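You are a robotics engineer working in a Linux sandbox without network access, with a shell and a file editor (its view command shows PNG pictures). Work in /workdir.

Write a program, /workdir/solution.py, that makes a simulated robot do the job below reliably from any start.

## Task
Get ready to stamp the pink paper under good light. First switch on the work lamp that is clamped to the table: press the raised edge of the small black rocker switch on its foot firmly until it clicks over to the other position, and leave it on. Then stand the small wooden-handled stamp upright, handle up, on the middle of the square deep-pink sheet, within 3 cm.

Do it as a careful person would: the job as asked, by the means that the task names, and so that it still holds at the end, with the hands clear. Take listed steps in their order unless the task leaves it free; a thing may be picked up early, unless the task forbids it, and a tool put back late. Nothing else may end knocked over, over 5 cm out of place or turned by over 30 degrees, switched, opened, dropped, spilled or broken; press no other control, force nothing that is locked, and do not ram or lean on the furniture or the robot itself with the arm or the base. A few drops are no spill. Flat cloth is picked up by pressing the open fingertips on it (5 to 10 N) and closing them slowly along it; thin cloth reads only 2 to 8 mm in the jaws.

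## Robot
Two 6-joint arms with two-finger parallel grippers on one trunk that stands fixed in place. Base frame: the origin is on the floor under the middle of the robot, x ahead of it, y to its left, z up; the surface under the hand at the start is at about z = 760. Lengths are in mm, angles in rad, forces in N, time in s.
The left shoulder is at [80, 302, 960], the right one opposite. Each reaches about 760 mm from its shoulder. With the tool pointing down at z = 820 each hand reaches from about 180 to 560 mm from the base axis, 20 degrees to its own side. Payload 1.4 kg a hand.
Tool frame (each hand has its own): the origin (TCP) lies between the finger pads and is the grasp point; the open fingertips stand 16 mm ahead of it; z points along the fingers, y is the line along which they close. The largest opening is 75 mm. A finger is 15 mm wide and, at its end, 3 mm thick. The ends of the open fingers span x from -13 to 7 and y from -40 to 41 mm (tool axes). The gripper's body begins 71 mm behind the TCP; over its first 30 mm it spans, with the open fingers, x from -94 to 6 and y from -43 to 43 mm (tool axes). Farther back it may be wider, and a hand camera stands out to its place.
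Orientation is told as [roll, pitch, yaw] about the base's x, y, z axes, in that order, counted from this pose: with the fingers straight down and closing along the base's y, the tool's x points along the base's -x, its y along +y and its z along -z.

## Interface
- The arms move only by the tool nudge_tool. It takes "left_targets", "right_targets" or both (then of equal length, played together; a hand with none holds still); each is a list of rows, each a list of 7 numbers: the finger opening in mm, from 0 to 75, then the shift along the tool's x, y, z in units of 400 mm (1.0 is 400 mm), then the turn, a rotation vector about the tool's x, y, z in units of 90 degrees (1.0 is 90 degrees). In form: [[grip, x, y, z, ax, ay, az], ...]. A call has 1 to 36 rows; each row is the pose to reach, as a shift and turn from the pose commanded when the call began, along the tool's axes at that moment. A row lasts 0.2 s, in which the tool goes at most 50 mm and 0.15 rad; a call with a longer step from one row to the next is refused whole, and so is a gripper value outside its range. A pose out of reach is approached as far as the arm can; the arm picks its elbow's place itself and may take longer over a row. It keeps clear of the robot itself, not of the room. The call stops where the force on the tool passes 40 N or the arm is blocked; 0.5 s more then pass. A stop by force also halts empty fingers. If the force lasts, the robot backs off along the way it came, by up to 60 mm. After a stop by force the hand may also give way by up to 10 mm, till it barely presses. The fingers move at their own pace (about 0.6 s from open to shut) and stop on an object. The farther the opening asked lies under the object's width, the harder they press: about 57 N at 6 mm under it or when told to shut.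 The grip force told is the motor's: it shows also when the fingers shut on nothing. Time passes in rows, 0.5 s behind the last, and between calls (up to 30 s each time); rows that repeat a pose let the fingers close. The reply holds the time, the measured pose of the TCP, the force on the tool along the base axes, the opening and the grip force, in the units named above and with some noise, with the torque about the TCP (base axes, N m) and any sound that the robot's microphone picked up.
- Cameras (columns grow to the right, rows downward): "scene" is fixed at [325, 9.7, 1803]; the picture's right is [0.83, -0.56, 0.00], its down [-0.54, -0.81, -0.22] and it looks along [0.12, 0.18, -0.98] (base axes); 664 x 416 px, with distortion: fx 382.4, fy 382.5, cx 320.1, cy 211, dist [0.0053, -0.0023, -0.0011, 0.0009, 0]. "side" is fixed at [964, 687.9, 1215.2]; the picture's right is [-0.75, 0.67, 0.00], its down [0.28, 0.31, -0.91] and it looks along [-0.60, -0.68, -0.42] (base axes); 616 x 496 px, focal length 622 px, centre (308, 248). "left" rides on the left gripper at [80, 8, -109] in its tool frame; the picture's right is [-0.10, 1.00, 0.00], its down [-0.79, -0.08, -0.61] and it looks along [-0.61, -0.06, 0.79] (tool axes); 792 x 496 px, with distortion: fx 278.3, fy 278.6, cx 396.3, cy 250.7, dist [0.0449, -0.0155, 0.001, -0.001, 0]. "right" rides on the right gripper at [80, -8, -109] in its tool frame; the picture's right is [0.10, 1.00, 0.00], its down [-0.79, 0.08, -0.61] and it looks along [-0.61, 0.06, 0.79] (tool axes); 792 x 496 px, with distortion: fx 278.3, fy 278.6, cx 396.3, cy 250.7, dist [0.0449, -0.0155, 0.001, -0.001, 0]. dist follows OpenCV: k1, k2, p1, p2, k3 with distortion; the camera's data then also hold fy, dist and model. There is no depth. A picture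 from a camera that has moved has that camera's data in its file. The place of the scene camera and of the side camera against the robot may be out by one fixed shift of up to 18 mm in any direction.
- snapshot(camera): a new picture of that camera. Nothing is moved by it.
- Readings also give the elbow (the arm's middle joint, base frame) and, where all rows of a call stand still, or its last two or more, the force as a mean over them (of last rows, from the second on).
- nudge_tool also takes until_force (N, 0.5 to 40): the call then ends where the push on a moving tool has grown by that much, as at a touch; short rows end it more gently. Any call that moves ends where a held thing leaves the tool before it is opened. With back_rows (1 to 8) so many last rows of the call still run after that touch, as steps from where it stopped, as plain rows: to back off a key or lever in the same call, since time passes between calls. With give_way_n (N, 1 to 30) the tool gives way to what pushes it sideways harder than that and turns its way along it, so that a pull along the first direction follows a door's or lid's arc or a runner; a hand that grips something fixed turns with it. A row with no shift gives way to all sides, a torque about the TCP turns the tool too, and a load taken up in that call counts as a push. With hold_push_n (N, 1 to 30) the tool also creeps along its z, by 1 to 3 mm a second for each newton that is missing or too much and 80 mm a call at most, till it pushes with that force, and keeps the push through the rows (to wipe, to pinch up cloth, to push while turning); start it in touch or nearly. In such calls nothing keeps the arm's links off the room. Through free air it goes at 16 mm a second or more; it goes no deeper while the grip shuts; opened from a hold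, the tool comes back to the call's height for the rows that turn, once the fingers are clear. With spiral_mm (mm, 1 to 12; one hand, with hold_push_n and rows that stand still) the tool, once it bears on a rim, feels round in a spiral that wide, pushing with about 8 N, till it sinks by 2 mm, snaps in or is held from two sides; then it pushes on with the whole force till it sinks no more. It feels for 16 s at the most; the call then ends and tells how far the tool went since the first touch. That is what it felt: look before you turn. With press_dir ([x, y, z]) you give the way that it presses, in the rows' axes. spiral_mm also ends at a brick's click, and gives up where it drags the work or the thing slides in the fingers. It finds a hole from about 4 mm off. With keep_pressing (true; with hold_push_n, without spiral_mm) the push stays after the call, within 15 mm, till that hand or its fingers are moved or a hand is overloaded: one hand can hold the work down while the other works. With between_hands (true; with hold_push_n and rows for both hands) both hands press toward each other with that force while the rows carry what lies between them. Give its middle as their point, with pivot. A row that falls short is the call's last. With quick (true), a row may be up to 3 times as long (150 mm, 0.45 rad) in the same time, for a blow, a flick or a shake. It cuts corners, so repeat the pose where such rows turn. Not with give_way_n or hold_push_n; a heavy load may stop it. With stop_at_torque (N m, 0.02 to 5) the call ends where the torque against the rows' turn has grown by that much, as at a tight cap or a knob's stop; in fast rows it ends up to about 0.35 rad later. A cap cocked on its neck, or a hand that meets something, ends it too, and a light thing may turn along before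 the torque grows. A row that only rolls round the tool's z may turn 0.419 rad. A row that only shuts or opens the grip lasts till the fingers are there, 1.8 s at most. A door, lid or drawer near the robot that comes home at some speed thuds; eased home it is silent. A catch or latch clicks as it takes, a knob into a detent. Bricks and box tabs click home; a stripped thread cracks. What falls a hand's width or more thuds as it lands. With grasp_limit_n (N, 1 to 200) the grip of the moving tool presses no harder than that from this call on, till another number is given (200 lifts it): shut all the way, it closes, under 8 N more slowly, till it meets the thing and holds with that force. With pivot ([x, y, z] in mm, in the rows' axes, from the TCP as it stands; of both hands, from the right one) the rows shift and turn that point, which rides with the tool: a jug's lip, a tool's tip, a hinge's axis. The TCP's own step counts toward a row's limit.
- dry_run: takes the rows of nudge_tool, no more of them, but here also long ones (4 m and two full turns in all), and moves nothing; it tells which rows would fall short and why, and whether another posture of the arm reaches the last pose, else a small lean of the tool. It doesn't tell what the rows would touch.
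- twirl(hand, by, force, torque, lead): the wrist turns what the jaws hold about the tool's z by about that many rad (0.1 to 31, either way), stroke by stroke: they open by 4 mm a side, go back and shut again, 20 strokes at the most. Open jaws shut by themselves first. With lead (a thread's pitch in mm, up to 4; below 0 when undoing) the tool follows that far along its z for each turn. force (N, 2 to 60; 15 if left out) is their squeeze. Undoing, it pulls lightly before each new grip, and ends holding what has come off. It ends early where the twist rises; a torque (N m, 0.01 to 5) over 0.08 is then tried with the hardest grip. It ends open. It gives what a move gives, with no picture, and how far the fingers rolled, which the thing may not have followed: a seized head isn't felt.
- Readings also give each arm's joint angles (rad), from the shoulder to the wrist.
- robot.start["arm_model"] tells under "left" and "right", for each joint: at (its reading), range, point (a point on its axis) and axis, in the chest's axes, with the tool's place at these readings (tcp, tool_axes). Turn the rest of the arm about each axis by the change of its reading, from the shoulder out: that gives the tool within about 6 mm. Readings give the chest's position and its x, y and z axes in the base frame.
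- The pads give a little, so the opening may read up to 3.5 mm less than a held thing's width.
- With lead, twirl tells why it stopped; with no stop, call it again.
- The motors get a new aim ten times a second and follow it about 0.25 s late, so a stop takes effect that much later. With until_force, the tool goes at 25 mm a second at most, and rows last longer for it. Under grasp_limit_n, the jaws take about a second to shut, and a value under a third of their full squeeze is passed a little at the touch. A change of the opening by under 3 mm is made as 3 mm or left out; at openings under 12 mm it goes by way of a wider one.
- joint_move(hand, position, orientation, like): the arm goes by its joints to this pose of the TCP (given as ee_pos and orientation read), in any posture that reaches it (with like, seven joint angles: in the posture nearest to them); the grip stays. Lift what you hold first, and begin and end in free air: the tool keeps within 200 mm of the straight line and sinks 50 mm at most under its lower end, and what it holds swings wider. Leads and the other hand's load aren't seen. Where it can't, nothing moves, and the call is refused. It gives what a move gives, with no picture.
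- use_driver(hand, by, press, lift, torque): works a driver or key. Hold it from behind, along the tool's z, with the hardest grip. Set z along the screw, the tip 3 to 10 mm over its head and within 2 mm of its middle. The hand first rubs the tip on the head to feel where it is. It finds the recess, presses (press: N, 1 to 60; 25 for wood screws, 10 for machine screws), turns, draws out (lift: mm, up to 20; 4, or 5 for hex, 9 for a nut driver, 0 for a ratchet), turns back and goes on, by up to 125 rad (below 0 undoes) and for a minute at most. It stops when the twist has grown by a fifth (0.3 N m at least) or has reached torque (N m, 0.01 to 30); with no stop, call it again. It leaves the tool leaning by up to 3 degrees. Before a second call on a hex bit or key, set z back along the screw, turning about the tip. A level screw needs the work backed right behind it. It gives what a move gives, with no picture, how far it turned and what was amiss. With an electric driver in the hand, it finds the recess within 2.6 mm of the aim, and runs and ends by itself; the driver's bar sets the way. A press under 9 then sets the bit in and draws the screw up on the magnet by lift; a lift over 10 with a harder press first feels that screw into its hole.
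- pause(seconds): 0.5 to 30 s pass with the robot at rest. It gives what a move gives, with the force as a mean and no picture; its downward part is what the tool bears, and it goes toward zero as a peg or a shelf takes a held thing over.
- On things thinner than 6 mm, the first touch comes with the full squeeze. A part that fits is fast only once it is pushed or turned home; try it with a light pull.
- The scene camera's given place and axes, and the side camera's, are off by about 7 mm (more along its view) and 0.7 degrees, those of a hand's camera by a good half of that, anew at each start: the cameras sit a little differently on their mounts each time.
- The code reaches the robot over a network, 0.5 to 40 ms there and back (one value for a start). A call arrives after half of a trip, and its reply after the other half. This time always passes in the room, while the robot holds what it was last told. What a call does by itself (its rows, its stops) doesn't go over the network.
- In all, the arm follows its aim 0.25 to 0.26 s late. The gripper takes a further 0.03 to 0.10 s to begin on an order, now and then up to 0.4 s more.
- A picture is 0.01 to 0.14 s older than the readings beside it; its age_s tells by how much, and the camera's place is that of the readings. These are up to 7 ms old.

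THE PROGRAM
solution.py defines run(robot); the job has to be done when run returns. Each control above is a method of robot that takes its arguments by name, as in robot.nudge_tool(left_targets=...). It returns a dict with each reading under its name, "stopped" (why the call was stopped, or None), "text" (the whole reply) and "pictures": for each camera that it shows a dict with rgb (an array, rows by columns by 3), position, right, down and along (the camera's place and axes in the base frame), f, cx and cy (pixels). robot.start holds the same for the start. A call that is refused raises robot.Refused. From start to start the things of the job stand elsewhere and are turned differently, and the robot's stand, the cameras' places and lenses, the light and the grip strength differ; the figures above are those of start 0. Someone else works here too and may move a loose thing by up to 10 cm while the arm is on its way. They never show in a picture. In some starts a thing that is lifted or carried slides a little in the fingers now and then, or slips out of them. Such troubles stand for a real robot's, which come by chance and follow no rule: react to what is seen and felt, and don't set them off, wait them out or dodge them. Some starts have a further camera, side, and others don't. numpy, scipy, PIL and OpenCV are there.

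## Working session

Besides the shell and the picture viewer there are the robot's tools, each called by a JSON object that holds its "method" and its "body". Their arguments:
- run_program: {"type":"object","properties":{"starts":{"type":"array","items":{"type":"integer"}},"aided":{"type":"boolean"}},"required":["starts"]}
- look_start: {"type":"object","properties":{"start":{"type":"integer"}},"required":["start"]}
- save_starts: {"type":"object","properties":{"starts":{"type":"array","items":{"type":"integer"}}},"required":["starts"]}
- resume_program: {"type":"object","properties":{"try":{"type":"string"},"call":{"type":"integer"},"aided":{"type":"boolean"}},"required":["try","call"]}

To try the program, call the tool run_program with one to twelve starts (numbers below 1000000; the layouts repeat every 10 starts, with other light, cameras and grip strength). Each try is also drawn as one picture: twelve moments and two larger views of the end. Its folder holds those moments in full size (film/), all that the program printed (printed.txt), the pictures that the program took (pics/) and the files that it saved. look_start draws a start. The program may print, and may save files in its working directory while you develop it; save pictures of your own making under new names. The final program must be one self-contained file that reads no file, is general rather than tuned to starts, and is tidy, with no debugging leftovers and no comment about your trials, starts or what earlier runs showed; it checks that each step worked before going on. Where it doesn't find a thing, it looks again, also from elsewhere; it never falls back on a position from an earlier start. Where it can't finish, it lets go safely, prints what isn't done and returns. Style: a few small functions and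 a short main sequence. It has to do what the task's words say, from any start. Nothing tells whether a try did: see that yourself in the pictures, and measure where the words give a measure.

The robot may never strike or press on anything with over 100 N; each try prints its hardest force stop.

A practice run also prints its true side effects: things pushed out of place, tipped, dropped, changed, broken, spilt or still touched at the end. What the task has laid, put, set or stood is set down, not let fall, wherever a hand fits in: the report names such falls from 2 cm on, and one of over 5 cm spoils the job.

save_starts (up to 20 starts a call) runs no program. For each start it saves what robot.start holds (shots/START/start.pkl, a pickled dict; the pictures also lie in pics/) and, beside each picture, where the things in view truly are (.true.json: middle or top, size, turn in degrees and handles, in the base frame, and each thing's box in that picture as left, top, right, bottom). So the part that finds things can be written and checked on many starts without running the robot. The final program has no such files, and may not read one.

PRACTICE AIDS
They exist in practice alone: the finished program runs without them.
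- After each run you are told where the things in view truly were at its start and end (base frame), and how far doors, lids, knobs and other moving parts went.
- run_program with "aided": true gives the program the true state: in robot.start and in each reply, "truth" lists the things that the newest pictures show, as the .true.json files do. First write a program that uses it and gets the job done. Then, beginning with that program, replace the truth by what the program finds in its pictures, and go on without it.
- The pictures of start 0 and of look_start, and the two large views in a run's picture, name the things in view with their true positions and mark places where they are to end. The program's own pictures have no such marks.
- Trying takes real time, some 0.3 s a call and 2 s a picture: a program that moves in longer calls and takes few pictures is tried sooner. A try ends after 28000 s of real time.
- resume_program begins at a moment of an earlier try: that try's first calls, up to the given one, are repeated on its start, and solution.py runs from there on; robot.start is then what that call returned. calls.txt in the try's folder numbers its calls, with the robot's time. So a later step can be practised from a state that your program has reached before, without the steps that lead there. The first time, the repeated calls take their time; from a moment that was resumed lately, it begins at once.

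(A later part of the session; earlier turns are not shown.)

{"method": "run_program", "body": {"starts": [2000,2001,2002,2003,2004,2005,2006,2007,2008,2009], "aided": false}}

```text
start 2000: the program ran to its end; ended at 76 s after 48 calls; force stops 0; side effects: none; picture: runs/029_start2000/film.png
truly, at the start (base frame, mm): lamp switch middle [635.0, 361.0, 785.0], turned to -12.0 degrees (shut -12.0, open 12.0); star stamp middle [389.0, 64.0, 791.0], turned 9.0 degrees; pink sheet middle [770.0, 210.0, 760.0], its own corners [[690.0, 277.0, 760.0], [703.0, 130.0, 760.0], [850.0, 143.0, 760.0], [837.0, 290.0, 760.0]], 100% lying open; middle table drawer middle [470.0, -400.0, 660.0], slid to 0.0 (shut 0.0, open 320.0); green paper offcut middle [585.0, -125.0, 761.0], its own corners [[565.0, -96.0, 761.0], [595.0, -159.0, 762.0], [605.0, -154.0, 762.0], [576.0, -91.0, 761.0]], 100% lying open; folded white sheet middle [664.0, -412.0, 762.0], its own corners [[717.0, -299.0, 760.0], [757.0, -502.0, 760.0], [756.0, -504.0, 761.0], [713.0, -298.0, 761.0]], 52% lying open; pink paper offcut middle [635.0, -115.0, 761.0], its own corners [[641.0, -87.0, 761.0], [613.0, -134.0, 761.0], [630.0, -144.0, 761.0], [657.0, -96.0, 761.0]], 100% lying open; purple paper offcut middle [695.0, -138.0, 761.0], its own corners [[671.0, -139.0, 761.0], [713.0, -154.0, 762.0], [719.0, -137.0, 762.0], [677.0, -122.0, 761.0]], 100% lying open; pink woven strip middle [625.0, 15.0, 760.0], its own corners [[604.0, 95.0, 760.0], [621.0, -67.0, 760.0], [646.0, -64.0, 760.0], [629.0, 97.0, 760.0]], 100% lying open; artificial rose posy middle [806.0, -210.0, 781.0], turned -90.0 degrees; orange woven strip middle [655.0, 18.0, 761.0], its own corners [[634.0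, 100.0, 761.0], [651.0, -65.0, 761.0], [676.0, -63.0, 761.0], [659.0, 102.0, 761.0]], 100% lying open; woven paper mat middle [670.0, 20.0, 761.0], its own corners [[578.0, 86.0, 760.0], [593.0, -63.0, 760.0], [762.0, -46.0, 760.0], [747.0, 104.0, 760.0]], 100% lying open; red mechanical pencil middle [704.0, -587.0, 764.0], turned 114.0 degrees
truly, at the end (base frame, mm): lamp switch middle [635.0, 359.0, 785.0], turned to 12.0 degrees (shut -12.0, open 12.0); star stamp middle [768.0, 216.0, 791.0], turned 41.0 degrees; pink sheet middle [773.0, 209.0, 760.0], its own corners [[692.0, 275.0, 760.0], [707.0, 128.0, 760.0], [854.0, 143.0, 760.0], [839.0, 290.0, 760.0]], 100% lying open; middle table drawer middle [470.0, -400.0, 660.0], slid to 0.0 (shut 0.0, open 320.0); folded white sheet middle [664.0, -412.0, 762.0], its own corners [[717.0, -299.0, 760.0], [757.0, -502.0, 760.0], [756.0, -504.0, 761.0], [713.0, -298.0, 761.0]], 52% lying open; green paper offcut middle [585.0, -125.0, 761.0], its own corners [[565.0, -96.0, 761.0], [595.0, -159.0, 762.0], [605.0, -154.0, 762.0], [576.0, -91.0, 761.0]], 100% lying open
truly, parts that move: lamp switch turns from -12 (shut) to 12 (open) degrees: -12 at the start, -12 to 12 on the way, 12 at the end; middle table drawer slides from 0 (shut) to 320 (open) mm: 0 at the start, 0 to 0 on the way, 0 at the end; left table drawer slides from 0 (shut) to 320 (open) mm: -0 at the start, -0 to -0 on the way, -0 at the end; lamp arm turns from 0 (shut) to 60 (open) degrees: 0 at the start, 0 to 0 on the way, 0 at the end; lamp head turns from 0 (shut) to 45 (open) degrees: 0 at the start, 0 to 0 on the way, 0 at the end; blue ink pad lid turns from 0 (shut) to 125 (open) degrees: -0 at the start, -0 to -0 on the way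, -0 at the end

start 2001: the program ran to its end; ended at 82 s after 52 calls; force stops 0; side effects: none; picture: runs/029_start2001/film.png
truly, at the start (base frame, mm): lamp switch middle [485.0, 210.0, 785.0], turned to -12.0 degrees (shut -12.0, open 12.0); star stamp middle [394.0, -110.0, 791.0], turned -32.0 degrees; pink sheet middle [620.0, 60.0, 760.0], its own corners [[540.0, 127.0, 760.0], [553.0, -20.0, 760.0], [700.0, -7.0, 760.0], [687.0, 140.0, 760.0]], 100% lying open; lamp head middle [484.0, -193.0, 1208.0], turned to 0.0 degrees (shut 0.0, open 45.0); pink woven strip middle [475.0, -135.0, 760.0], its own corners [[454.0, -56.0, 760.0], [471.0, -217.0, 760.0], [496.0, -214.0, 760.0], [479.0, -53.0, 760.0]], 100% lying open; orange woven strip middle [505.0, -132.0, 761.0], its own corners [[484.0, -50.0, 761.0], [501.0, -216.0, 761.0], [526.0, -213.0, 761.0], [509.0, -48.0, 761.0]], 100% lying open; lamp arm middle [485.0, 72.0, 1253.0], turned to 0.0 degrees (shut 0.0, open 60.0); green paper offcut middle [435.0, -275.0, 761.0], its own corners [[415.0, -246.0, 761.0], [445.0, -309.0, 762.0], [455.0, -304.0, 762.0], [426.0, -241.0, 761.0]], 100% lying open; woven paper mat middle [520.0, -130.0, 761.0], its own corners [[428.0, -64.0, 760.0], [443.0, -214.0, 760.0], [612.0, -196.0, 760.0], [597.0, -47.0, 760.0]], 100% lying open; purple woven strip middle [535.0, -129.0, 761.0], its own corners [[514.0, -49.0, 760.0], [531.0, -210.0, 760.0], [556.0, -208.0, 760.0], [539.0, -47.0, 760.0]], 100% lying open; pink paper offcut middle [485.0, -265.0, 761.0], its own corners [[491.0, -237.0, 761.0], [463.0, -284.0, 761.0], [480.0, -294.0, 761.0], [507.0, -246.0, 761.0]], 100% lying open; white woven strip middle [565.0, -125.0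, 761.0], its own corners [[544.0, -44.0, 761.0], [561.0, -209.0, 761.0], [586.0, -207.0, 760.0], [568.0, -42.0, 760.0]], 100% lying open; purple paper offcut middle [545.0, -288.0, 761.0], its own corners [[521.0, -289.0, 761.0], [563.0, -304.0, 762.0], [569.0, -288.0, 762.0], [527.0, -272.0, 761.0]], 100% lying open
truly, at the end (base frame, mm): lamp switch middle [485.0, 209.0, 785.0], turned to 12.0 degrees (shut -12.0, open 12.0); star stamp middle [618.0, 57.0, 791.0], turned -9.0 degrees; pink sheet middle [621.0, 59.0, 760.0], its own corners [[543.0, 130.0, 760.0], [551.0, -18.0, 760.0], [699.0, -11.0, 760.0], [691.0, 137.0, 760.0]], 100% lying open; green paper offcut middle [435.0, -275.0, 761.0], its own corners [[415.0, -246.0, 761.0], [445.0, -309.0, 762.0], [455.0, -304.0, 762.0], [426.0, -241.0, 761.0]], 100% lying open; pink paper offcut middle [485.0, -265.0, 761.0], its own corners [[491.0, -237.0, 761.0], [463.0, -284.0, 761.0], [480.0, -294.0, 761.0], [507.0, -246.0, 761.0]], 100% lying open; folded white sheet middle [514.0, -562.0, 762.0], its own corners [[567.0, -449.0, 760.0], [607.0, -653.0, 760.0], [606.0, -654.0, 761.0], [563.0, -448.0, 761.0]], 52% lying open; purple paper offcut middle [545.0, -288.0, 761.0], its own corners [[521.0, -289.0, 761.0], [563.0, -304.0, 762.0], [569.0, -288.0, 762.0], [527.0, -272.0, 761.0]], 100% lying open; pink woven strip middle [475.0, -135.0, 760.0], its own corners [[454.0, -56.0, 760.0], [471.0, -217.0, 760.0], [496.0, -214.0, 760.0], [479.0, -53.0, 760.0]], 100% lying open; artificial rose posy middle [656.0, -360.0, 781.0], turned -90.0 degrees; orange woven strip middle [505.0, -132.0, 761.0], its own corners [[484.0, -50.0, 761.0], [501.0, -216.0, 761.0], [526.0, -213.0, 761.0], [509.0, -48.0,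 761.0]], 100% lying open; woven paper mat middle [520.0, -130.0, 761.0], its own corners [[428.0, -64.0, 760.0], [443.0, -214.0, 760.0], [612.0, -196.0, 760.0], [597.0, -47.0, 760.0]], 100% lying open; purple woven strip middle [535.0, -129.0, 761.0], its own corners [[514.0, -49.0, 760.0], [531.0, -210.0, 760.0], [556.0, -208.0, 760.0], [539.0, -47.0, 760.0]], 100% lying open; lamp head middle [484.0, -193.0, 1208.0], turned to 0.0 degrees (shut 0.0, open 45.0); white woven strip middle [565.0, -125.0, 761.0], its own corners [[544.0, -44.0, 761.0], [561.0, -209.0, 761.0], [586.0, -207.0, 760.0], [568.0, -42.0, 760.0]], 100% lying open
truly, parts that move: lamp switch turns from -12 (shut) to 12 (open) degrees: -12 at the start, -12 to 12 on the way, 12 at the end; lamp head turns from 0 (shut) to 45 (open) degrees: 0 at the start, 0 to 0 on the way, 0 at the end; lamp arm turns from 0 (shut) to 60 (open) degrees: 0 at the start, 0 to 0 on the way, 0 at the end; blue ink pad lid turns from 0 (shut) to 125 (open) degrees: -0 at the start, -0 to -0 on the way, -0 at the end

start 2002: the program ran to its end; ended at 85 s after 52 calls; force stops 0; side effects: none; picture: runs/029_start2002/film.png
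truly, at the start (base frame, mm): lamp switch middle [485.0, 210.0, 785.0], turned to -12.0 degrees (shut -12.0, open 12.0); star stamp middle [297.0, 53.0, 791.0], turned 100.0 degrees; pink sheet middle [620.0, 60.0, 760.0], its own corners [[540.0, 127.0, 760.0], [553.0, -20.0, 760.0], [700.0, -7.0, 760.0], [687.0, 140.0, 760.0]], 100% lying open; lamp head middle [484.0, -193.0, 1208.0], turned to 0.0 degrees (shut 0.0, open 45.0); lamp arm middle [485.0, 72.0, 1253.0], turned to 0.0 degrees (shut 0.0, open 60.0); pink woven strip middle [475.0, -135.0, 760.0], its own corners [[454.0, -56.0, 760.0], [471.0, -217.0, 760.0], [496.0, -214.0, 760.0], [479.0, -53.0, 760.0]], 100% lying open; orange woven strip middle [505.0, -132.0, 761.0], its own corners [[484.0, -50.0, 761.0], [501.0, -216.0, 761.0], [526.0, -213.0, 761.0], [509.0, -48.0, 761.0]], 100% lying open; woven paper mat middle [520.0, -130.0, 761.0], its own corners [[428.0, -64.0, 760.0], [443.0, -214.0, 760.0], [612.0, -196.0, 760.0], [597.0, -47.0, 760.0]], 100% lying open; purple woven strip middle [535.0, -129.0, 761.0], its own corners [[514.0, -49.0, 760.0], [531.0, -210.0, 760.0], [556.0, -208.0, 760.0], [539.0, -47.0, 760.0]], 100% lying open; green paper offcut middle [435.0, -275.0, 761.0], its own corners [[415.0, -246.0, 761.0], [445.0, -309.0, 762.0], [455.0, -304.0, 762.0], [426.0, -241.0, 761.0]], 100% lying open; white woven strip middle [565.0, -125.0, 761.0], its own corners [[544.0, -44.0, 761.0], [561.0, -209.0, 761.0], [586.0, -207.0, 760.0], [568.0, -42.0, 760.0]], 100% lying open; pink paper offcut middle [485.0, -265.0, 761.0], its own corners [[491.0, -237.0, 761.0], [463.0, -284.0, 761.0], [480.0, -294.0, 761.0], [507.0, -246.0, 761.0]], 100% lying open
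truly, at the end (base frame, mm): lamp switch middle [485.0, 209.0, 785.0], turned to 12.0 degrees (shut -12.0, open 12.0); star stamp middle [617.0, 69.0, 791.0], turned 133.0 degrees; pink sheet middle [621.0, 60.0, 760.0], its own corners [[540.0, 125.0, 760.0], [556.0, -22.0, 760.0], [703.0, -5.0, 760.0], [687.0, 142.0, 760.0]], 100% lying open; green paper offcut middle [435.0, -275.0, 761.0], its own corners [[415.0, -246.0, 761.0], [445.0, -309.0, 762.0], [455.0, -304.0, 762.0], [426.0, -241.0, 761.0]], 100% lying open; pink paper offcut middle [485.0, -265.0, 761.0], its own corners [[491.0, -237.0, 761.0], [463.0, -284.0, 761.0], [480.0, -294.0, 761.0], [507.0, -246.0, 761.0]], 100% lying open; folded white sheet middle [514.0, -562.0, 762.0], its own corners [[567.0, -449.0, 760.0], [607.0, -653.0, 760.0], [606.0, -654.0, 761.0], [563.0, -448.0, 761.0]], 52% lying open; purple paper offcut middle [545.0, -288.0, 761.0], its own corners [[521.0, -289.0, 761.0], [563.0, -304.0, 762.0], [569.0, -288.0, 762.0], [527.0, -272.0, 761.0]], 100% lying open; pink woven strip middle [475.0, -135.0, 760.0], its own corners [[454.0, -56.0, 760.0], [471.0, -217.0, 760.0], [496.0, -214.0, 760.0], [479.0, -53.0, 760.0]], 100% lying open; artificial rose posy middle [656.0, -360.0, 781.0], turned -90.0 degrees; orange woven strip middle [505.0, -132.0, 761.0], its own corners [[484.0, -50.0, 761.0], [501.0, -216.0, 761.0], [526.0, -213.0, 761.0], [509.0, -48.0, 761.0]], 100% lying open; woven paper mat middle [520.0, -130.0, 761.0], its own corners [[428.0, -64.0, 760.0], [443.0, -214.0, 760.0], [612.0, -196.0, 760.0], [597.0, -47.0, 760.0]], 100% lying open; purple woven strip middle [535.0, -129.0, 761.0], its own corners [[514.0, -49.0, 760.0], [531.0, -210.0, 760.0], [556.0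, -208.0, 760.0], [539.0, -47.0, 760.0]], 100% lying open; lamp head middle [484.0, -193.0, 1208.0], turned to 0.0 degrees (shut 0.0, open 45.0); white woven strip middle [565.0, -125.0, 761.0], its own corners [[544.0, -44.0, 761.0], [561.0, -209.0, 761.0], [586.0, -207.0, 760.0], [568.0, -42.0, 760.0]], 100% lying open
truly, parts that move: lamp switch turns from -12 (shut) to 12 (open) degrees: -12 at the start, -12 to 12 on the way, 12 at the end; lamp head turns from 0 (shut) to 45 (open) degrees: 0 at the start, 0 to 0 on the way, 0 at the end; lamp arm turns from 0 (shut) to 60 (open) degrees: 0 at the start, 0 to 0 on the way, 0 at the end; blue ink pad lid turns from 0 (shut) to 125 (open) degrees: -0 at the start, -0 to -0 on the way, -0 at the end

start 2003: the program ran to its end; ended at 78 s after 50 calls; force stops 0; side effects: none; picture: runs/029_start2003/film.png
truly, at the start (base frame, mm): lamp switch middle [585.0, 110.0, 785.0], turned to -12.0 degrees (shut -12.0, open 12.0); star stamp middle [567.0, -122.0, 791.0], turned 61.0 degrees; pink sheet middle [720.0, -40.0, 760.0], its own corners [[640.0, 27.0, 760.0], [653.0, -120.0, 760.0], [800.0, -107.0, 760.0], [787.0, 40.0, 760.0]], 100% lying open; left table drawer middle [420.0, -160.0, 660.0], slid to -0.0 (shut 0.0, open 320.0); lamp arm middle [585.0, -28.0, 1253.0], turned to 0.0 degrees (shut 0.0, open 60.0); lamp head middle [584.0, -293.0, 1208.0], turned to 0.0 degrees (shut 0.0, open 45.0); pink woven strip middle [575.0, -235.0, 760.0], its own corners [[554.0, -156.0, 760.0], [571.0, -317.0, 760.0], [596.0, -314.0, 760.0], [579.0, -153.0, 760.0]], 100% lying open
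truly, at the end (base frame, mm): lamp switch middle [585.0, 109.0, 785.0], turned to 12.0 degrees (shut -12.0, open 12.0); star stamp middle [714.0, -36.0, 791.0], turned 64.0 degrees; pink sheet middle [725.0, -40.0, 760.0], its own corners [[647.0, 30.0, 760.0], [655.0, -118.0, 760.0], [802.0, -111.0, 760.0], [795.0, 37.0, 760.0]], 100% lying open; green paper offcut middle [535.0, -375.0, 761.0], its own corners [[515.0, -346.0, 761.0], [545.0, -409.0, 762.0], [555.0, -404.0, 762.0], [526.0, -341.0, 761.0]], 100% lying open; pink paper offcut middle [585.0, -365.0, 761.0], its own corners [[591.0, -337.0, 761.0], [563.0, -384.0, 761.0], [580.0, -394.0, 761.0], [607.0, -346.0, 761.0]], 100% lying open; pink woven strip middle [575.0, -235.0, 760.0], its own corners [[554.0, -156.0, 760.0], [571.0, -317.0, 760.0], [596.0, -314.0, 760.0], [579.0, -153.0, 760.0]], 100% lying open; left table drawer middle [420.0, -160.0, 660.0], slid to -0.0 (shut 0.0, open 320.0); middle table drawer middle [420.0, -650.0, 660.0], slid to 0.0 (shut 0.0, open 320.0); purple paper offcut middle [645.0, -388.0, 761.0], its own corners [[621.0, -389.0, 761.0], [663.0, -404.0, 762.0], [669.0, -388.0, 762.0], [627.0, -372.0, 761.0]], 100% lying open; orange woven strip middle [605.0, -232.0, 761.0], its own corners [[584.0, -150.0, 761.0], [601.0, -316.0, 761.0], [626.0, -313.0, 761.0], [609.0, -148.0, 761.0]], 100% lying open; woven paper mat middle [620.0, -230.0, 761.0], its own corners [[528.0, -164.0, 760.0], [543.0, -314.0, 760.0], [712.0, -296.0, 760.0], [697.0, -147.0, 760.0]], 100% lying open; purple woven strip middle [635.0, -229.0, 761.0], its own corners [[614.0, -149.0, 760.0], [631.0, -310.0, 760.0], [656.0, -308.0, 760.0], [639.0, -147.0, 760.0]], 100% lying open; lamp head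 middle [584.0, -293.0, 1208.0], turned to 0.0 degrees (shut 0.0, open 45.0); white woven strip middle [665.0, -225.0, 761.0], its own corners [[644.0, -144.0, 761.0], [661.0, -309.0, 761.0], [686.0, -307.0, 760.0], [668.0, -142.0, 760.0]], 100% lying open; folded white sheet middle [614.0, -662.0, 762.0], its own corners [[667.0, -549.0, 760.0], [707.0, -753.0, 760.0], [706.0, -754.0, 761.0], [663.0, -548.0, 761.0]], 52% lying open
truly, parts that move: lamp switch turns from -12 (shut) to 12 (open) degrees: -12 at the start, -12 to 12 on the way, 12 at the end; left table drawer slides from 0 (shut) to 320 (open) mm: -0 at the start, -0 to -0 on the way, -0 at the end; lamp arm turns from 0 (shut) to 60 (open) degrees: 0 at the start, 0 to 0 on the way, 0 at the end; lamp head turns from 0 (shut) to 45 (open) degrees: 0 at the start, 0 to 0 on the way, 0 at the end; middle table drawer slides from 0 (shut) to 320 (open) mm: 0 at the start, 0 to 0 on the way, 0 at the end; blue ink pad lid turns from 0 (shut) to 125 (open) degrees: -0 at the start, -0 to -0 on the way, -0 at the end

start 2004: the program ran to its end; ended at 79 s after 48 calls; force stops 0; side effects: none; picture: runs/029_start2004/film.png
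truly, at the start (base frame, mm): lamp switch middle [585.0, 10.0, 785.0], turned to -12.0 degrees (shut -12.0, open 12.0); star stamp middle [333.0, -191.0, 791.0], turned 153.0 degrees; pink sheet middle [720.0, -140.0, 760.0], its own corners [[640.0, -73.0, 760.0], [653.0, -220.0, 760.0], [800.0, -207.0, 760.0], [787.0, -60.0, 760.0]], 100% lying open; lamp head middle [584.0, -393.0, 1208.0], turned to 0.0 degrees (shut 0.0, open 45.0); lamp arm middle [585.0, -128.0, 1253.0], turned to 0.0 degrees (shut 0.0, open 60.0); left table drawer middle [420.0, -260.0, 660.0], slid to -0.0 (shut 0.0, open 320.0); pink woven strip middle [575.0, -335.0, 760.0], its own corners [[554.0, -256.0, 760.0], [571.0, -417.0, 760.0], [596.0, -414.0, 760.0], [579.0, -253.0, 760.0]], 100% lying open; orange woven strip middle [605.0, -332.0, 761.0], its own corners [[584.0, -250.0, 761.0], [601.0, -416.0, 761.0], [626.0, -413.0, 761.0], [609.0, -248.0, 761.0]], 100% lying open; woven paper mat middle [620.0, -330.0, 761.0], its own corners [[528.0, -264.0, 760.0], [543.0, -414.0, 760.0], [712.0, -396.0, 760.0], [697.0, -247.0, 760.0]], 100% lying open; green paper offcut middle [535.0, -475.0, 761.0], its own corners [[515.0, -446.0, 761.0], [544.0, -509.0, 762.0], [555.0, -504.0, 762.0], [526.0, -441.0, 761.0]], 100% lying open; purple woven strip middle [635.0, -329.0, 761.0], its own corners [[614.0, -249.0, 760.0], [631.0, -410.0, 760.0], [656.0, -408.0, 760.0], [639.0, -247.0, 760.0]], 100% lying open; pink paper offcut middle [585.0, -465.0, 761.0], its own corners [[591.0, -437.0, 761.0], [563.0, -484.0, 761.0], [580.0, -494.0, 761.0], [607.0, -446.0, 761.0]], 100% lying open; white woven strip middle [665.0, -325.0, 761.0], its own corners [[644.0, -244.0, 761.0], [661.0, -409.0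, 761.0], [686.0, -407.0, 760.0], [668.0, -242.0, 760.0]], 100% lying open
truly, at the end (base frame, mm): lamp switch middle [585.0, 9.0, 785.0], turned to 12.0 degrees (shut -12.0, open 12.0); star stamp middle [719.0, -135.0, 791.0], turned 118.0 degrees; pink sheet middle [721.0, -140.0, 760.0], its own corners [[638.0, -75.0, 760.0], [656.0, -222.0, 760.0], [803.0, -205.0, 760.0], [785.0, -58.0, 760.0]], 100% lying open; green paper offcut middle [535.0, -475.0, 761.0], its own corners [[515.0, -446.0, 761.0], [544.0, -509.0, 762.0], [555.0, -504.0, 762.0], [526.0, -441.0, 761.0]], 100% lying open; left table drawer middle [420.0, -260.0, 660.0], slid to -0.0 (shut 0.0, open 320.0); pink woven strip middle [575.0, -335.0, 760.0], its own corners [[554.0, -256.0, 760.0], [571.0, -417.0, 760.0], [596.0, -414.0, 760.0], [579.0, -253.0, 760.0]], 100% lying open; pink paper offcut middle [585.0, -465.0, 761.0], its own corners [[591.0, -437.0, 761.0], [563.0, -484.0, 761.0], [580.0, -494.0, 761.0], [607.0, -446.0, 761.0]], 100% lying open; orange woven strip middle [605.0, -332.0, 761.0], its own corners [[584.0, -250.0, 761.0], [601.0, -416.0, 761.0], [626.0, -413.0, 761.0], [609.0, -248.0, 761.0]], 100% lying open; woven paper mat middle [620.0, -330.0, 761.0], its own corners [[528.0, -264.0, 760.0], [543.0, -414.0, 760.0], [712.0, -396.0, 760.0], [697.0, -247.0, 760.0]], 100% lying open; purple woven strip middle [635.0, -329.0, 761.0], its own corners [[614.0, -249.0, 760.0], [631.0, -410.0, 760.0], [656.0, -408.0, 760.0], [639.0, -247.0, 760.0]], 100% lying open; purple paper offcut middle [645.0, -488.0, 761.0], its own corners [[621.0, -489.0, 761.0], [663.0, -504.0, 762.0], [669.0, -488.0, 762.0], [627.0, -472.0, 761.0]], 100% lying open; white woven strip middle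 [665.0, -325.0, 761.0], its own corners [[644.0, -244.0, 761.0], [661.0, -409.0, 761.0], [686.0, -407.0, 760.0], [668.0, -242.0, 760.0]], 100% lying open; lamp head middle [584.0, -393.0, 1208.0], turned to 0.0 degrees (shut 0.0, open 45.0); middle table drawer middle [420.0, -750.0, 660.0], slid to 0.0 (shut 0.0, open 320.0)
truly, parts that move: lamp switch turns from -12 (shut) to 12 (open) degrees: -12 at the start, -12 to 12 on the way, 12 at the end; lamp head turns from 0 (shut) to 45 (open) degrees: 0 at the start, 0 to 0 on the way, 0 at the end; lamp arm turns from 0 (shut) to 60 (open) degrees: 0 at the start, 0 to 0 on the way, 0 at the end; left table drawer slides from 0 (shut) to 320 (open) mm: -0 at the start, -0 to -0 on the way, -0 at the end; blue ink pad lid turns from 0 (shut) to 125 (open) degrees: -0 at the start, -0 to -0 on the way, -0 at the end; middle table drawer slides from 0 (shut) to 320 (open) mm: 0 at the start, 0 to 0 on the way, 0 at the end

start 2005: the program ran to its end; ended at 92 s after 60 calls; force stops 0; side effects: none; picture: runs/029_start2005/film.png
truly, at the start (base frame, mm): lamp switch middle [485.0, 211.0, 785.0], turned to -12.0 degrees (shut -12.0, open 12.0); star stamp middle [319.0, 107.0, 791.0], turned -70.0 degrees; pink sheet middle [620.0, 60.0, 760.0], its own corners [[540.0, 127.0, 760.0], [553.0, -20.0, 760.0], [700.0, -7.0, 760.0], [687.0, 140.0, 760.0]], 100% lying open; green paper offcut middle [435.0, -275.0, 761.0], its own corners [[415.0, -246.0, 761.0], [445.0, -309.0, 762.0], [455.0, -304.0, 762.0], [426.0, -241.0, 761.0]], 100% lying open; pink paper offcut middle [485.0, -265.0, 761.0], its own corners [[491.0, -237.0, 761.0], [463.0, -284.0, 761.0], [480.0, -294.0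, 761.0], [507.0, -246.0, 761.0]], 100% lying open; purple paper offcut middle [545.0, -288.0, 761.0], its own corners [[521.0, -289.0, 761.0], [563.0, -304.0, 762.0], [569.0, -287.0, 762.0], [527.0, -272.0, 761.0]], 100% lying open; pink woven strip middle [475.0, -135.0, 760.0], its own corners [[454.0, -55.0, 760.0], [471.0, -217.0, 760.0], [496.0, -214.0, 760.0], [479.0, -53.0, 760.0]], 100% lying open; orange woven strip middle [505.0, -132.0, 761.0], its own corners [[484.0, -50.0, 761.0], [501.0, -215.0, 761.0], [526.0, -213.0, 761.0], [509.0, -48.0, 761.0]], 100% lying open; woven paper mat middle [520.0, -130.0, 761.0], its own corners [[428.0, -64.0, 760.0], [443.0, -213.0, 760.0], [612.0, -196.0, 760.0], [597.0, -46.0, 760.0]], 100% lying open; purple woven strip middle [535.0, -128.0, 761.0], its own corners [[514.0, -49.0, 760.0], [531.0, -210.0, 760.0], [556.0, -208.0, 760.0], [539.0, -47.0, 760.0]], 100% lying open; white woven strip middle [565.0, -125.0, 761.0], its own corners [[544.0, -44.0, 761.0], [561.0, -209.0, 761.0], [586.0, -206.0, 760.0], [568.0, -41.0, 760.0]], 100% lying open; artificial rose posy middle [656.0, -360.0, 781.0], turned -90.0 degrees; folded white sheet middle [514.0, -562.0, 762.0], its own corners [[567.0, -449.0, 760.0], [607.0, -652.0, 760.0], [606.0, -654.0, 761.0], [563.0, -448.0, 761.0]], 52% lying open; lamp arm middle [485.0, 72.0, 1253.0], turned to 0.0 degrees (shut 0.0, open 60.0); lamp head middle [484.0, -193.0, 1208.0], turned to 0.0 degrees (shut 0.0, open 45.0); eraser middle [725.0, -480.0, 766.0], turned -110.0 degrees
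truly, at the end (base frame, mm): lamp switch middle [485.0, 209.0, 785.0], turned to 12.0 degrees (shut -12.0, open 12.0); star stamp middle [617.0, 70.0, 791.0], turned -52.0 degrees; pink sheet middle [621.0, 60.0, 760.0], its own corners [[542.0, 129.0, 760.0], [553.0, -19.0, 760.0], [700.0, -8.0, 760.0], [690.0, 139.0, 760.0]], 100% lying open; green paper offcut middle [435.0, -275.0, 761.0], its own corners [[415.0, -246.0, 761.0], [445.0, -309.0, 762.0], [455.0, -304.0, 762.0], [426.0, -241.0, 761.0]], 100% lying open; pink paper offcut middle [485.0, -265.0, 761.0], its own corners [[491.0, -237.0, 761.0], [463.0, -284.0, 761.0], [480.0, -294.0, 761.0], [507.0, -246.0, 761.0]], 100% lying open; folded white sheet middle [514.0, -562.0, 762.0], its own corners [[567.0, -449.0, 760.0], [607.0, -652.0, 760.0], [606.0, -654.0, 761.0], [563.0, -448.0, 761.0]], 52% lying open; purple paper offcut middle [545.0, -288.0, 761.0], its own corners [[521.0, -289.0, 761.0], [563.0, -304.0, 762.0], [569.0, -287.0, 762.0], [527.0, -272.0, 761.0]], 100% lying open; pink woven strip middle [475.0, -135.0, 760.0], its own corners [[454.0, -55.0, 760.0], [471.0, -217.0, 760.0], [496.0, -214.0, 760.0], [479.0, -53.0, 760.0]], 100% lying open; artificial rose posy middle [656.0, -360.0, 781.0], turned -90.0 degrees; orange woven strip middle [505.0, -132.0, 761.0], its own corners [[484.0, -50.0, 761.0], [501.0, -215.0, 761.0], [526.0, -213.0, 761.0], [509.0, -48.0, 761.0]], 100% lying open; woven paper mat middle [520.0, -130.0, 761.0], its own corners [[428.0, -64.0, 760.0], [443.0, -213.0, 760.0], [612.0, -196.0, 760.0], [597.0, -46.0, 760.0]], 100% lying open; purple woven strip middle [535.0, -128.0, 761.0], its own corners [[514.0, -49.0, 760.0], [531.0, -210.0, 760.0], [556.0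, -208.0, 760.0], [539.0, -47.0, 760.0]], 100% lying open; lamp head middle [484.0, -193.0, 1208.0], turned to 0.0 degrees (shut 0.0, open 45.0); white woven strip middle [565.0, -125.0, 761.0], its own corners [[544.0, -44.0, 761.0], [561.0, -209.0, 761.0], [586.0, -206.0, 760.0], [568.0, -41.0, 760.0]], 100% lying open
truly, parts that move: lamp switch turns from -12 (shut) to 12 (open) degrees: -12 at the start, -12 to 12 on the way, 12 at the end; lamp arm turns from 0 (shut) to 60 (open) degrees: 0 at the start, 0 to 0 on the way, 0 at the end; lamp head turns from 0 (shut) to 45 (open) degrees: 0 at the start, 0 to 0 on the way, 0 at the end; blue ink pad lid turns from 0 (shut) to 125 (open) degrees: -0 at the start, -0 to -0 on the way, -0 at the end

start 2006: the program ran to its end; ended at 77 s after 47 calls; force stops 0; side effects: none; picture: runs/029_start2006/film.png
truly, at the start (base frame, mm): lamp switch middle [585.0, 10.0, 785.0], turned to -12.0 degrees (shut -12.0, open 12.0); star stamp middle [316.0, -154.0, 791.0], turned 113.0 degrees; pink sheet middle [720.0, -140.0, 760.0], its own corners [[640.0, -73.0, 760.0], [653.0, -220.0, 760.0], [800.0, -207.0, 760.0], [787.0, -60.0, 760.0]], 100% lying open; lamp arm middle [585.0, -128.0, 1253.0], turned to 0.0 degrees (shut 0.0, open 60.0); left table drawer middle [420.0, -260.0, 660.0], slid to -0.0 (shut 0.0, open 320.0); lamp head middle [584.0, -393.0, 1208.0], turned to 0.0 degrees (shut 0.0, open 45.0); pink woven strip middle [575.0, -335.0, 760.0], its own corners [[554.0, -256.0, 760.0], [571.0, -417.0, 760.0], [596.0, -414.0, 760.0], [579.0, -253.0, 760.0]], 100% lying open; orange woven strip middle [605.0, -332.0, 761.0], its own corners [[584.0, -250.0, 761.0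], [601.0, -416.0, 761.0], [626.0, -413.0, 761.0], [609.0, -248.0, 761.0]], 100% lying open
truly, at the end (base frame, mm): lamp switch middle [585.0, 9.0, 785.0], turned to 12.0 degrees (shut -12.0, open 12.0); star stamp middle [720.0, -139.0, 791.0], turned 70.0 degrees; pink sheet middle [725.0, -151.0, 760.0], its own corners [[649.0, -79.0, 760.0], [653.0, -227.0, 760.0], [801.0, -222.0, 760.0], [796.0, -74.0, 760.0]], 100% lying open; green paper offcut middle [535.0, -475.0, 761.0], its own corners [[515.0, -446.0, 761.0], [544.0, -509.0, 762.0], [555.0, -504.0, 762.0], [526.0, -441.0, 761.0]], 100% lying open; left table drawer middle [420.0, -260.0, 660.0], slid to -0.0 (shut 0.0, open 320.0); pink woven strip middle [575.0, -335.0, 760.0], its own corners [[554.0, -256.0, 760.0], [571.0, -417.0, 760.0], [596.0, -414.0, 760.0], [579.0, -253.0, 760.0]], 100% lying open; pink paper offcut middle [585.0, -465.0, 761.0], its own corners [[591.0, -437.0, 761.0], [563.0, -484.0, 761.0], [580.0, -494.0, 761.0], [607.0, -446.0, 761.0]], 100% lying open; orange woven strip middle [605.0, -332.0, 761.0], its own corners [[584.0, -250.0, 761.0], [601.0, -416.0, 761.0], [626.0, -413.0, 761.0], [609.0, -248.0, 761.0]], 100% lying open; woven paper mat middle [620.0, -330.0, 761.0], its own corners [[528.0, -264.0, 760.0], [543.0, -414.0, 760.0], [712.0, -396.0, 760.0], [697.0, -247.0, 760.0]], 100% lying open; purple woven strip middle [635.0, -329.0, 761.0], its own corners [[614.0, -249.0, 760.0], [631.0, -410.0, 760.0], [656.0, -408.0, 760.0], [639.0, -247.0, 760.0]], 100% lying open; purple paper offcut middle [645.0, -488.0, 761.0], its own corners [[621.0, -489.0, 761.0], [663.0, -504.0, 762.0], [669.0, -488.0, 762.0], [627.0, -472.0, 761.0]], 100% lying open; white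 woven strip middle [665.0, -325.0, 761.0], its own corners [[644.0, -244.0, 761.0], [661.0, -409.0, 761.0], [686.0, -407.0, 760.0], [668.0, -242.0, 760.0]], 100% lying open; lamp head middle [584.0, -393.0, 1208.0], turned to 0.0 degrees (shut 0.0, open 45.0)
truly, parts that move: lamp switch turns from -12 (shut) to 12 (open) degrees: -12 at the start, -12 to 12 on the way, 12 at the end; lamp arm turns from 0 (shut) to 60 (open) degrees: 0 at the start, 0 to 0 on the way, 0 at the end; left table drawer slides from 0 (shut) to 320 (open) mm: -0 at the start, -0 to -0 on the way, -0 at the end; lamp head turns from 0 (shut) to 45 (open) degrees: 0 at the start, 0 to 0 on the way, 0 at the end; middle table drawer slides from 0 (shut) to 320 (open) mm: 0 at the start, 0 to 0 on the way, 0 at the end; blue ink pad lid turns from 0 (shut) to 125 (open) degrees: -0 at the start, -0 to -0 on the way, -0 at the end

start 2007: the program ran to its end; ended at 80 s after 51 calls; force stops 0; side effects: none; picture: runs/029_start2007/film.png
truly, at the start (base frame, mm): lamp switch middle [535.0, 161.0, 785.0], turned to -12.0 degrees (shut -12.0, open 12.0); star stamp middle [367.0, -22.0, 791.0], turned -166.0 degrees; pink sheet middle [670.0, 10.0, 760.0], its own corners [[590.0, 77.0, 760.0], [603.0, -70.0, 760.0], [750.0, -57.0, 760.0], [737.0, 90.0, 760.0]], 100% lying open; lamp head middle [534.0, -243.0, 1208.0], turned to 0.0 degrees (shut 0.0, open 45.0); left table drawer middle [370.0, -110.0, 660.0], slid to -0.0 (shut 0.0, open 320.0); pink woven strip middle [525.0, -185.0, 760.0], its own corners [[504.0, -105.0, 760.0], [521.0, -267.0, 760.0], [546.0, -264.0, 760.0], [529.0, -103.0, 760.0]], 100% lying open; lamp arm middle [535.0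, 22.0, 1253.0], turned to 0.0 degrees (shut 0.0, open 60.0); orange woven strip middle [555.0, -182.0, 761.0], its own corners [[534.0, -100.0, 761.0], [551.0, -265.0, 761.0], [576.0, -263.0, 761.0], [559.0, -98.0, 761.0]], 100% lying open; woven paper mat middle [570.0, -180.0, 761.0], its own corners [[478.0, -114.0, 760.0], [493.0, -263.0, 760.0], [662.0, -246.0, 760.0], [647.0, -96.0, 760.0]], 100% lying open; green paper offcut middle [485.0, -325.0, 761.0], its own corners [[465.0, -296.0, 761.0], [495.0, -359.0, 762.0], [505.0, -354.0, 762.0], [476.0, -291.0, 761.0]], 100% lying open; purple woven strip middle [585.0, -178.0, 761.0], its own corners [[564.0, -99.0, 760.0], [581.0, -260.0, 760.0], [606.0, -258.0, 760.0], [589.0, -97.0, 760.0]], 100% lying open; pink paper offcut middle [535.0, -315.0, 761.0], its own corners [[541.0, -287.0, 761.0], [513.0, -334.0, 761.0], [530.0, -344.0, 761.0], [557.0, -296.0, 761.0]], 100% lying open; white woven strip middle [615.0, -175.0, 761.0], its own corners [[594.0, -94.0, 761.0], [611.0, -259.0, 761.0], [636.0, -256.0, 760.0], [618.0, -91.0, 760.0]], 100% lying open
truly, at the end (base frame, mm): lamp switch middle [535.0, 159.0, 785.0], turned to 12.0 degrees (shut -12.0, open 12.0); star stamp middle [672.0, 8.0, 791.0], turned -178.0 degrees; pink sheet middle [666.0, 20.0, 760.0], its own corners [[586.0, 87.0, 760.0], [598.0, -60.0, 760.0], [746.0, -48.0, 760.0], [734.0, 99.0, 760.0]], 100% lying open; green paper offcut middle [485.0, -325.0, 761.0], its own corners [[465.0, -296.0, 761.0], [495.0, -359.0, 762.0], [505.0, -354.0, 762.0], [476.0, -291.0, 761.0]], 100% lying open; pink paper offcut middle [535.0, -315.0, 761.0], its own corners [[541.0, -287.0, 761.0], [513.0, -334.0, 761.0], [530.0, -344.0, 761.0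], [557.0, -296.0, 761.0]], 100% lying open; purple paper offcut middle [595.0, -338.0, 761.0], its own corners [[571.0, -339.0, 761.0], [613.0, -354.0, 762.0], [619.0, -337.0, 762.0], [577.0, -322.0, 761.0]], 100% lying open; pink woven strip middle [525.0, -185.0, 760.0], its own corners [[504.0, -105.0, 760.0], [521.0, -267.0, 760.0], [546.0, -264.0, 760.0], [529.0, -103.0, 760.0]], 100% lying open; orange woven strip middle [555.0, -182.0, 761.0], its own corners [[534.0, -100.0, 761.0], [551.0, -265.0, 761.0], [576.0, -263.0, 761.0], [559.0, -98.0, 761.0]], 100% lying open; folded white sheet middle [564.0, -612.0, 762.0], its own corners [[617.0, -499.0, 760.0], [657.0, -702.0, 760.0], [656.0, -704.0, 761.0], [613.0, -498.0, 761.0]], 52% lying open; woven paper mat middle [570.0, -180.0, 761.0], its own corners [[478.0, -114.0, 760.0], [493.0, -263.0, 760.0], [662.0, -246.0, 760.0], [647.0, -96.0, 760.0]], 100% lying open; purple woven strip middle [585.0, -178.0, 761.0], its own corners [[564.0, -99.0, 760.0], [581.0, -260.0, 760.0], [606.0, -258.0, 760.0], [589.0, -97.0, 760.0]], 100% lying open; lamp head middle [534.0, -243.0, 1208.0], turned to 0.0 degrees (shut 0.0, open 45.0); artificial rose posy middle [706.0, -410.0, 781.0], turned -90.0 degrees; white woven strip middle [615.0, -175.0, 761.0], its own corners [[594.0, -94.0, 761.0], [611.0, -259.0, 761.0], [636.0, -256.0, 760.0], [618.0, -91.0, 760.0]], 100% lying open
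truly, parts that move: lamp switch turns from -12 (shut) to 12 (open) degrees: -12 at the start, -12 to 12 on the way, 12 at the end; lamp head turns from 0 (shut) to 45 (open) degrees: 0 at the start, 0 to 0 on the way, 0 at the end; left table drawer slides from 0 (shut) to 320 (open) mm: -0 at the start, -0 to -0 on the way, -0 at the end; lamp arm turns from 0 (shut) to 60 (open) degrees: 0 at the start, 0 to 0 on the way, 0 at the end; blue ink pad lid turns from 0 (shut) to 125 (open) degrees: -0 at the start, -0 to -0 on the way, -0 at the end; red ink pad lid turns from 0 (shut) to 125 (open) degrees: -0 at the start, -0 to -0 on the way, -0 at the end

start 2008: the program ran to its end; ended at 87 s after 55 calls; force stops 0; side effects: none; picture: runs/029_start2008/film.png
truly, at the start (base frame, mm): lamp switch middle [485.0, 261.0, 785.0], turned to -12.0 degrees (shut -12.0, open 12.0); star stamp middle [392.0, 97.0, 791.0], turned 16.0 degrees; pink sheet middle [620.0, 110.0, 760.0], its own corners [[540.0, 177.0, 760.0], [553.0, 30.0, 760.0], [700.0, 43.0, 760.0], [687.0, 190.0, 760.0]], 100% lying open; green paper offcut middle [435.0, -225.0, 761.0], its own corners [[415.0, -196.0, 761.0], [445.0, -259.0, 762.0], [455.0, -254.0, 762.0], [426.0, -191.0, 761.0]], 100% lying open; pink paper offcut middle [485.0, -215.0, 761.0], its own corners [[491.0, -187.0, 761.0], [463.0, -234.0, 761.0], [480.0, -244.0, 761.0], [507.0, -196.0, 761.0]], 100% lying open; purple paper offcut middle [545.0, -238.0, 761.0], its own corners [[521.0, -239.0, 761.0], [563.0, -254.0, 762.0], [569.0, -237.0, 762.0], [527.0, -222.0, 761.0]], 100% lying open; pink woven strip middle [475.0, -85.0, 760.0], its own corners [[454.0, -5.0, 760.0], [471.0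, -167.0, 760.0], [496.0, -164.0, 760.0], [479.0, -3.0, 760.0]], 100% lying open; artificial rose posy middle [656.0, -310.0, 781.0], turned -90.0 degrees; orange woven strip middle [505.0, -82.0, 761.0], its own corners [[484.0, 0.0, 761.0], [501.0, -165.0, 761.0], [526.0, -163.0, 761.0], [509.0, 2.0, 761.0]], 100% lying open; folded white sheet middle [514.0, -512.0, 762.0], its own corners [[567.0, -399.0, 760.0], [607.0, -602.0, 760.0], [606.0, -604.0, 761.0], [563.0, -398.0, 761.0]], 52% lying open; woven paper mat middle [520.0, -80.0, 761.0], its own corners [[428.0, -14.0, 760.0], [443.0, -163.0, 760.0], [612.0, -146.0, 760.0], [597.0, 4.0, 760.0]], 100% lying open; purple woven strip middle [535.0, -78.0, 761.0], its own corners [[514.0, 1.0, 760.0], [531.0, -160.0, 760.0], [556.0, -158.0, 760.0], [539.0, 3.0, 760.0]], 100% lying open; white woven strip middle [565.0, -75.0, 761.0], its own corners [[544.0, 6.0, 761.0], [561.0, -159.0, 761.0], [586.0, -156.0, 760.0], [568.0, 9.0, 760.0]], 100% lying open; lamp arm middle [485.0, 122.0, 1253.0], turned to 0.0 degrees (shut 0.0, open 60.0); lamp head middle [484.0, -143.0, 1208.0], turned to 0.0 degrees (shut 0.0, open 45.0); eraser middle [725.0, -430.0, 766.0], turned -110.0 degrees
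truly, at the end (base frame, mm): lamp switch middle [485.0, 259.0, 785.0], turned to 12.0 degrees (shut -12.0, open 12.0); star stamp middle [619.0, 116.0, 791.0], turned 54.0 degrees; pink sheet middle [621.0, 102.0, 760.0], its own corners [[547.0, 176.0, 760.0], [547.0, 28.0, 760.0], [695.0, 28.0, 760.0], [695.0, 176.0, 760.0]], 100% lying open; green paper offcut middle [435.0, -225.0, 761.0], its own corners [[415.0, -196.0, 761.0], [445.0, -259.0, 762.0], [455.0, -254.0, 762.0], [426.0, -191.0, 761.0]], 100% lying open; folded white sheet middle [514.0, -512.0, 762.0], its own corners [[567.0, -399.0, 760.0], [607.0, -602.0, 760.0], [606.0, -604.0, 761.0], [563.0, -398.0, 761.0]], 52% lying open; pink paper offcut middle [485.0, -215.0, 761.0], its own corners [[491.0, -187.0, 761.0], [463.0, -234.0, 761.0], [480.0, -244.0, 761.0], [507.0, -196.0, 761.0]], 100% lying open; purple paper offcut middle [545.0, -238.0, 761.0], its own corners [[521.0, -239.0, 761.0], [563.0, -254.0, 762.0], [569.0, -237.0, 762.0], [527.0, -222.0, 761.0]], 100% lying open; artificial rose posy middle [656.0, -310.0, 781.0], turned -90.0 degrees; pink woven strip middle [475.0, -85.0, 760.0], its own corners [[454.0, -5.0, 760.0], [471.0, -167.0, 760.0], [496.0, -164.0, 760.0], [479.0, -3.0, 760.0]], 100% lying open; orange woven strip middle [505.0, -82.0, 761.0], its own corners [[484.0, 0.0, 761.0], [501.0, -165.0, 761.0], [526.0, -163.0, 761.0], [509.0, 2.0, 761.0]], 100% lying open; red mechanical pencil middle [554.0, -687.0, 764.0], turned 114.0 degrees; woven paper mat middle [520.0, -80.0, 761.0], its own corners [[428.0, -14.0, 760.0], [443.0, -163.0, 760.0], [612.0, -146.0, 760.0], [597.0, 4.0, 760.0]], 100% lying open; purple woven strip middle [535.0, -78.0, 761.0], its own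 corners [[514.0, 1.0, 760.0], [531.0, -160.0, 760.0], [556.0, -158.0, 760.0], [539.0, 3.0, 760.0]], 100% lying open; lamp head middle [484.0, -143.0, 1208.0], turned to 0.0 degrees (shut 0.0, open 45.0); pencil button middle [620.0, -660.0, 766.0], slid to -0.0 (shut 0.0, open 2.0)
truly, parts that move: lamp switch turns from -12 (shut) to 12 (open) degrees: -12 at the start, -12 to 12 on the way, 12 at the end; lamp arm turns from 0 (shut) to 60 (open) degrees: 0 at the start, 0 to 0 on the way, 0 at the end; lamp head turns from 0 (shut) to 45 (open) degrees: 0 at the start, 0 to 0 on the way, 0 at the end; pencil button slides from 0 (shut) to 2 (open) mm: -0 at the start, -0 to -0 on the way, -0 at the end; blue ink pad lid turns from 0 (shut) to 125 (open) degrees: -0 at the start, -0 to -0 on the way, -0 at the end
stand_stamp: the stamp is not where it was seen

start 2009: the program ran to its end; ended at 78 s after 51 calls; force stops 0; side effects: none; picture: runs/029_start2009/film.png
truly, at the start (base frame, mm): lamp switch middle [485.0, 261.0, 785.0], turned to -12.0 degrees (shut -12.0, open 12.0); star stamp middle [251.0, -82.0, 791.0], turned -32.0 degrees; pink sheet middle [620.0, 110.0, 760.0], its own corners [[540.0, 177.0, 760.0], [553.0, 30.0, 760.0], [700.0, 43.0, 760.0], [687.0, 190.0, 760.0]], 100% lying open; green paper offcut middle [435.0, -225.0, 761.0], its own corners [[415.0, -196.0, 761.0], [445.0, -259.0, 762.0], [455.0, -254.0, 762.0], [426.0, -191.0, 761.0]], 100% lying open; pink paper offcut middle [485.0, -215.0, 761.0], its own corners [[491.0, -187.0, 761.0], [463.0, -234.0, 761.0], [480.0, -244.0, 761.0], [507.0, -196.0, 761.0]], 100% lying open; purple paper offcut middle [545.0, -238.0, 761.0], its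 own corners [[521.0, -239.0, 761.0], [563.0, -254.0, 762.0], [569.0, -237.0, 762.0], [527.0, -222.0, 761.0]], 100% lying open; pink woven strip middle [475.0, -85.0, 760.0], its own corners [[454.0, -5.0, 760.0], [471.0, -167.0, 760.0], [496.0, -164.0, 760.0], [479.0, -3.0, 760.0]], 100% lying open; artificial rose posy middle [656.0, -310.0, 781.0], turned -90.0 degrees; folded white sheet middle [514.0, -512.0, 762.0], its own corners [[567.0, -399.0, 760.0], [607.0, -602.0, 760.0], [606.0, -604.0, 761.0], [563.0, -398.0, 761.0]], 52% lying open; orange woven strip middle [505.0, -82.0, 761.0], its own corners [[484.0, 0.0, 761.0], [501.0, -165.0, 761.0], [526.0, -163.0, 761.0], [509.0, 2.0, 761.0]], 100% lying open; woven paper mat middle [520.0, -80.0, 761.0], its own corners [[428.0, -14.0, 760.0], [443.0, -163.0, 760.0], [612.0, -146.0, 760.0], [597.0, 4.0, 760.0]], 100% lying open; purple woven strip middle [535.0, -78.0, 761.0], its own corners [[514.0, 1.0, 760.0], [531.0, -160.0, 760.0], [556.0, -158.0, 760.0], [539.0, 3.0, 760.0]], 100% lying open; white woven strip middle [565.0, -75.0, 761.0], its own corners [[544.0, 6.0, 761.0], [561.0, -159.0, 761.0], [586.0, -156.0, 760.0], [568.0, 9.0, 760.0]], 100% lying open; lamp arm middle [485.0, 122.0, 1253.0], turned to 0.0 degrees (shut 0.0, open 60.0); eraser middle [725.0, -430.0, 766.0], turned -110.0 degrees; lamp head middle [484.0, -143.0, 1208.0], turned to 0.0 degrees (shut 0.0, open 45.0)
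truly, at the end (base frame, mm): lamp switch middle [485.0, 259.0, 785.0], turned to 12.0 degrees (shut -12.0, open 12.0); star stamp middle [621.0, 115.0, 791.0], turned 10.0 degrees; pink sheet middle [620.0, 111.0, 760.0], its own corners [[540.0, 178.0, 760.0], [553.0, 30.0, 760.0], [701.0, 44.0, 760.0], [688.0, 191.0, 760.0]], 100% lying open; green paper offcut middle [435.0, -225.0, 761.0], its own corners [[415.0, -196.0, 761.0], [445.0, -259.0, 762.0], [455.0, -254.0, 762.0], [426.0, -191.0, 761.0]], 100% lying open; folded white sheet middle [514.0, -512.0, 762.0], its own corners [[567.0, -399.0, 760.0], [607.0, -602.0, 760.0], [606.0, -604.0, 761.0], [563.0, -398.0, 761.0]], 52% lying open; pink paper offcut middle [485.0, -215.0, 761.0], its own corners [[491.0, -187.0, 761.0], [463.0, -234.0, 761.0], [480.0, -244.0, 761.0], [507.0, -196.0, 761.0]], 100% lying open; purple paper offcut middle [545.0, -238.0, 761.0], its own corners [[521.0, -239.0, 761.0], [563.0, -254.0, 762.0], [569.0, -237.0, 762.0], [527.0, -222.0, 761.0]], 100% lying open; artificial rose posy middle [656.0, -310.0, 781.0], turned -90.0 degrees; pink woven strip middle [475.0, -85.0, 760.0], its own corners [[454.0, -5.0, 760.0], [471.0, -167.0, 760.0], [496.0, -164.0, 760.0], [479.0, -3.0, 760.0]], 100% lying open; red mechanical pencil middle [554.0, -687.0, 764.0], turned 114.0 degrees; orange woven strip middle [505.0, -82.0, 761.0], its own corners [[484.0, 0.0, 761.0], [501.0, -165.0, 761.0], [526.0, -163.0, 761.0], [509.0, 2.0, 761.0]], 100% lying open; woven paper mat middle [520.0, -80.0, 761.0], its own corners [[428.0, -14.0, 760.0], [443.0, -163.0, 760.0], [612.0, -146.0, 760.0], [597.0, 4.0, 760.0]], 100% lying open; purple woven strip middle [535.0, -78.0, 761.0], its own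 corners [[514.0, 1.0, 760.0], [531.0, -160.0, 760.0], [556.0, -158.0, 760.0], [539.0, 3.0, 760.0]], 100% lying open; pencil button middle [620.0, -660.0, 766.0], slid to -0.0 (shut 0.0, open 2.0); lamp head middle [484.0, -143.0, 1208.0], turned to 0.0 degrees (shut 0.0, open 45.0)
truly, parts that move: lamp switch turns from -12 (shut) to 12 (open) degrees: -12 at the start, -12 to 12 on the way, 12 at the end; lamp arm turns from 0 (shut) to 60 (open) degrees: 0 at the start, 0 to 0 on the way, 0 at the end; lamp head turns from 0 (shut) to 45 (open) degrees: 0 at the start, 0 to 0 on the way, 0 at the end; pencil button slides from 0 (shut) to 2 (open) mm: -0 at the start, -0 to -0 on the way, -0 at the end; blue ink pad lid turns from 0 (shut) to 125 (open) degrees: -0 at the start, -0 to -0 on the way, -0 at the end
```

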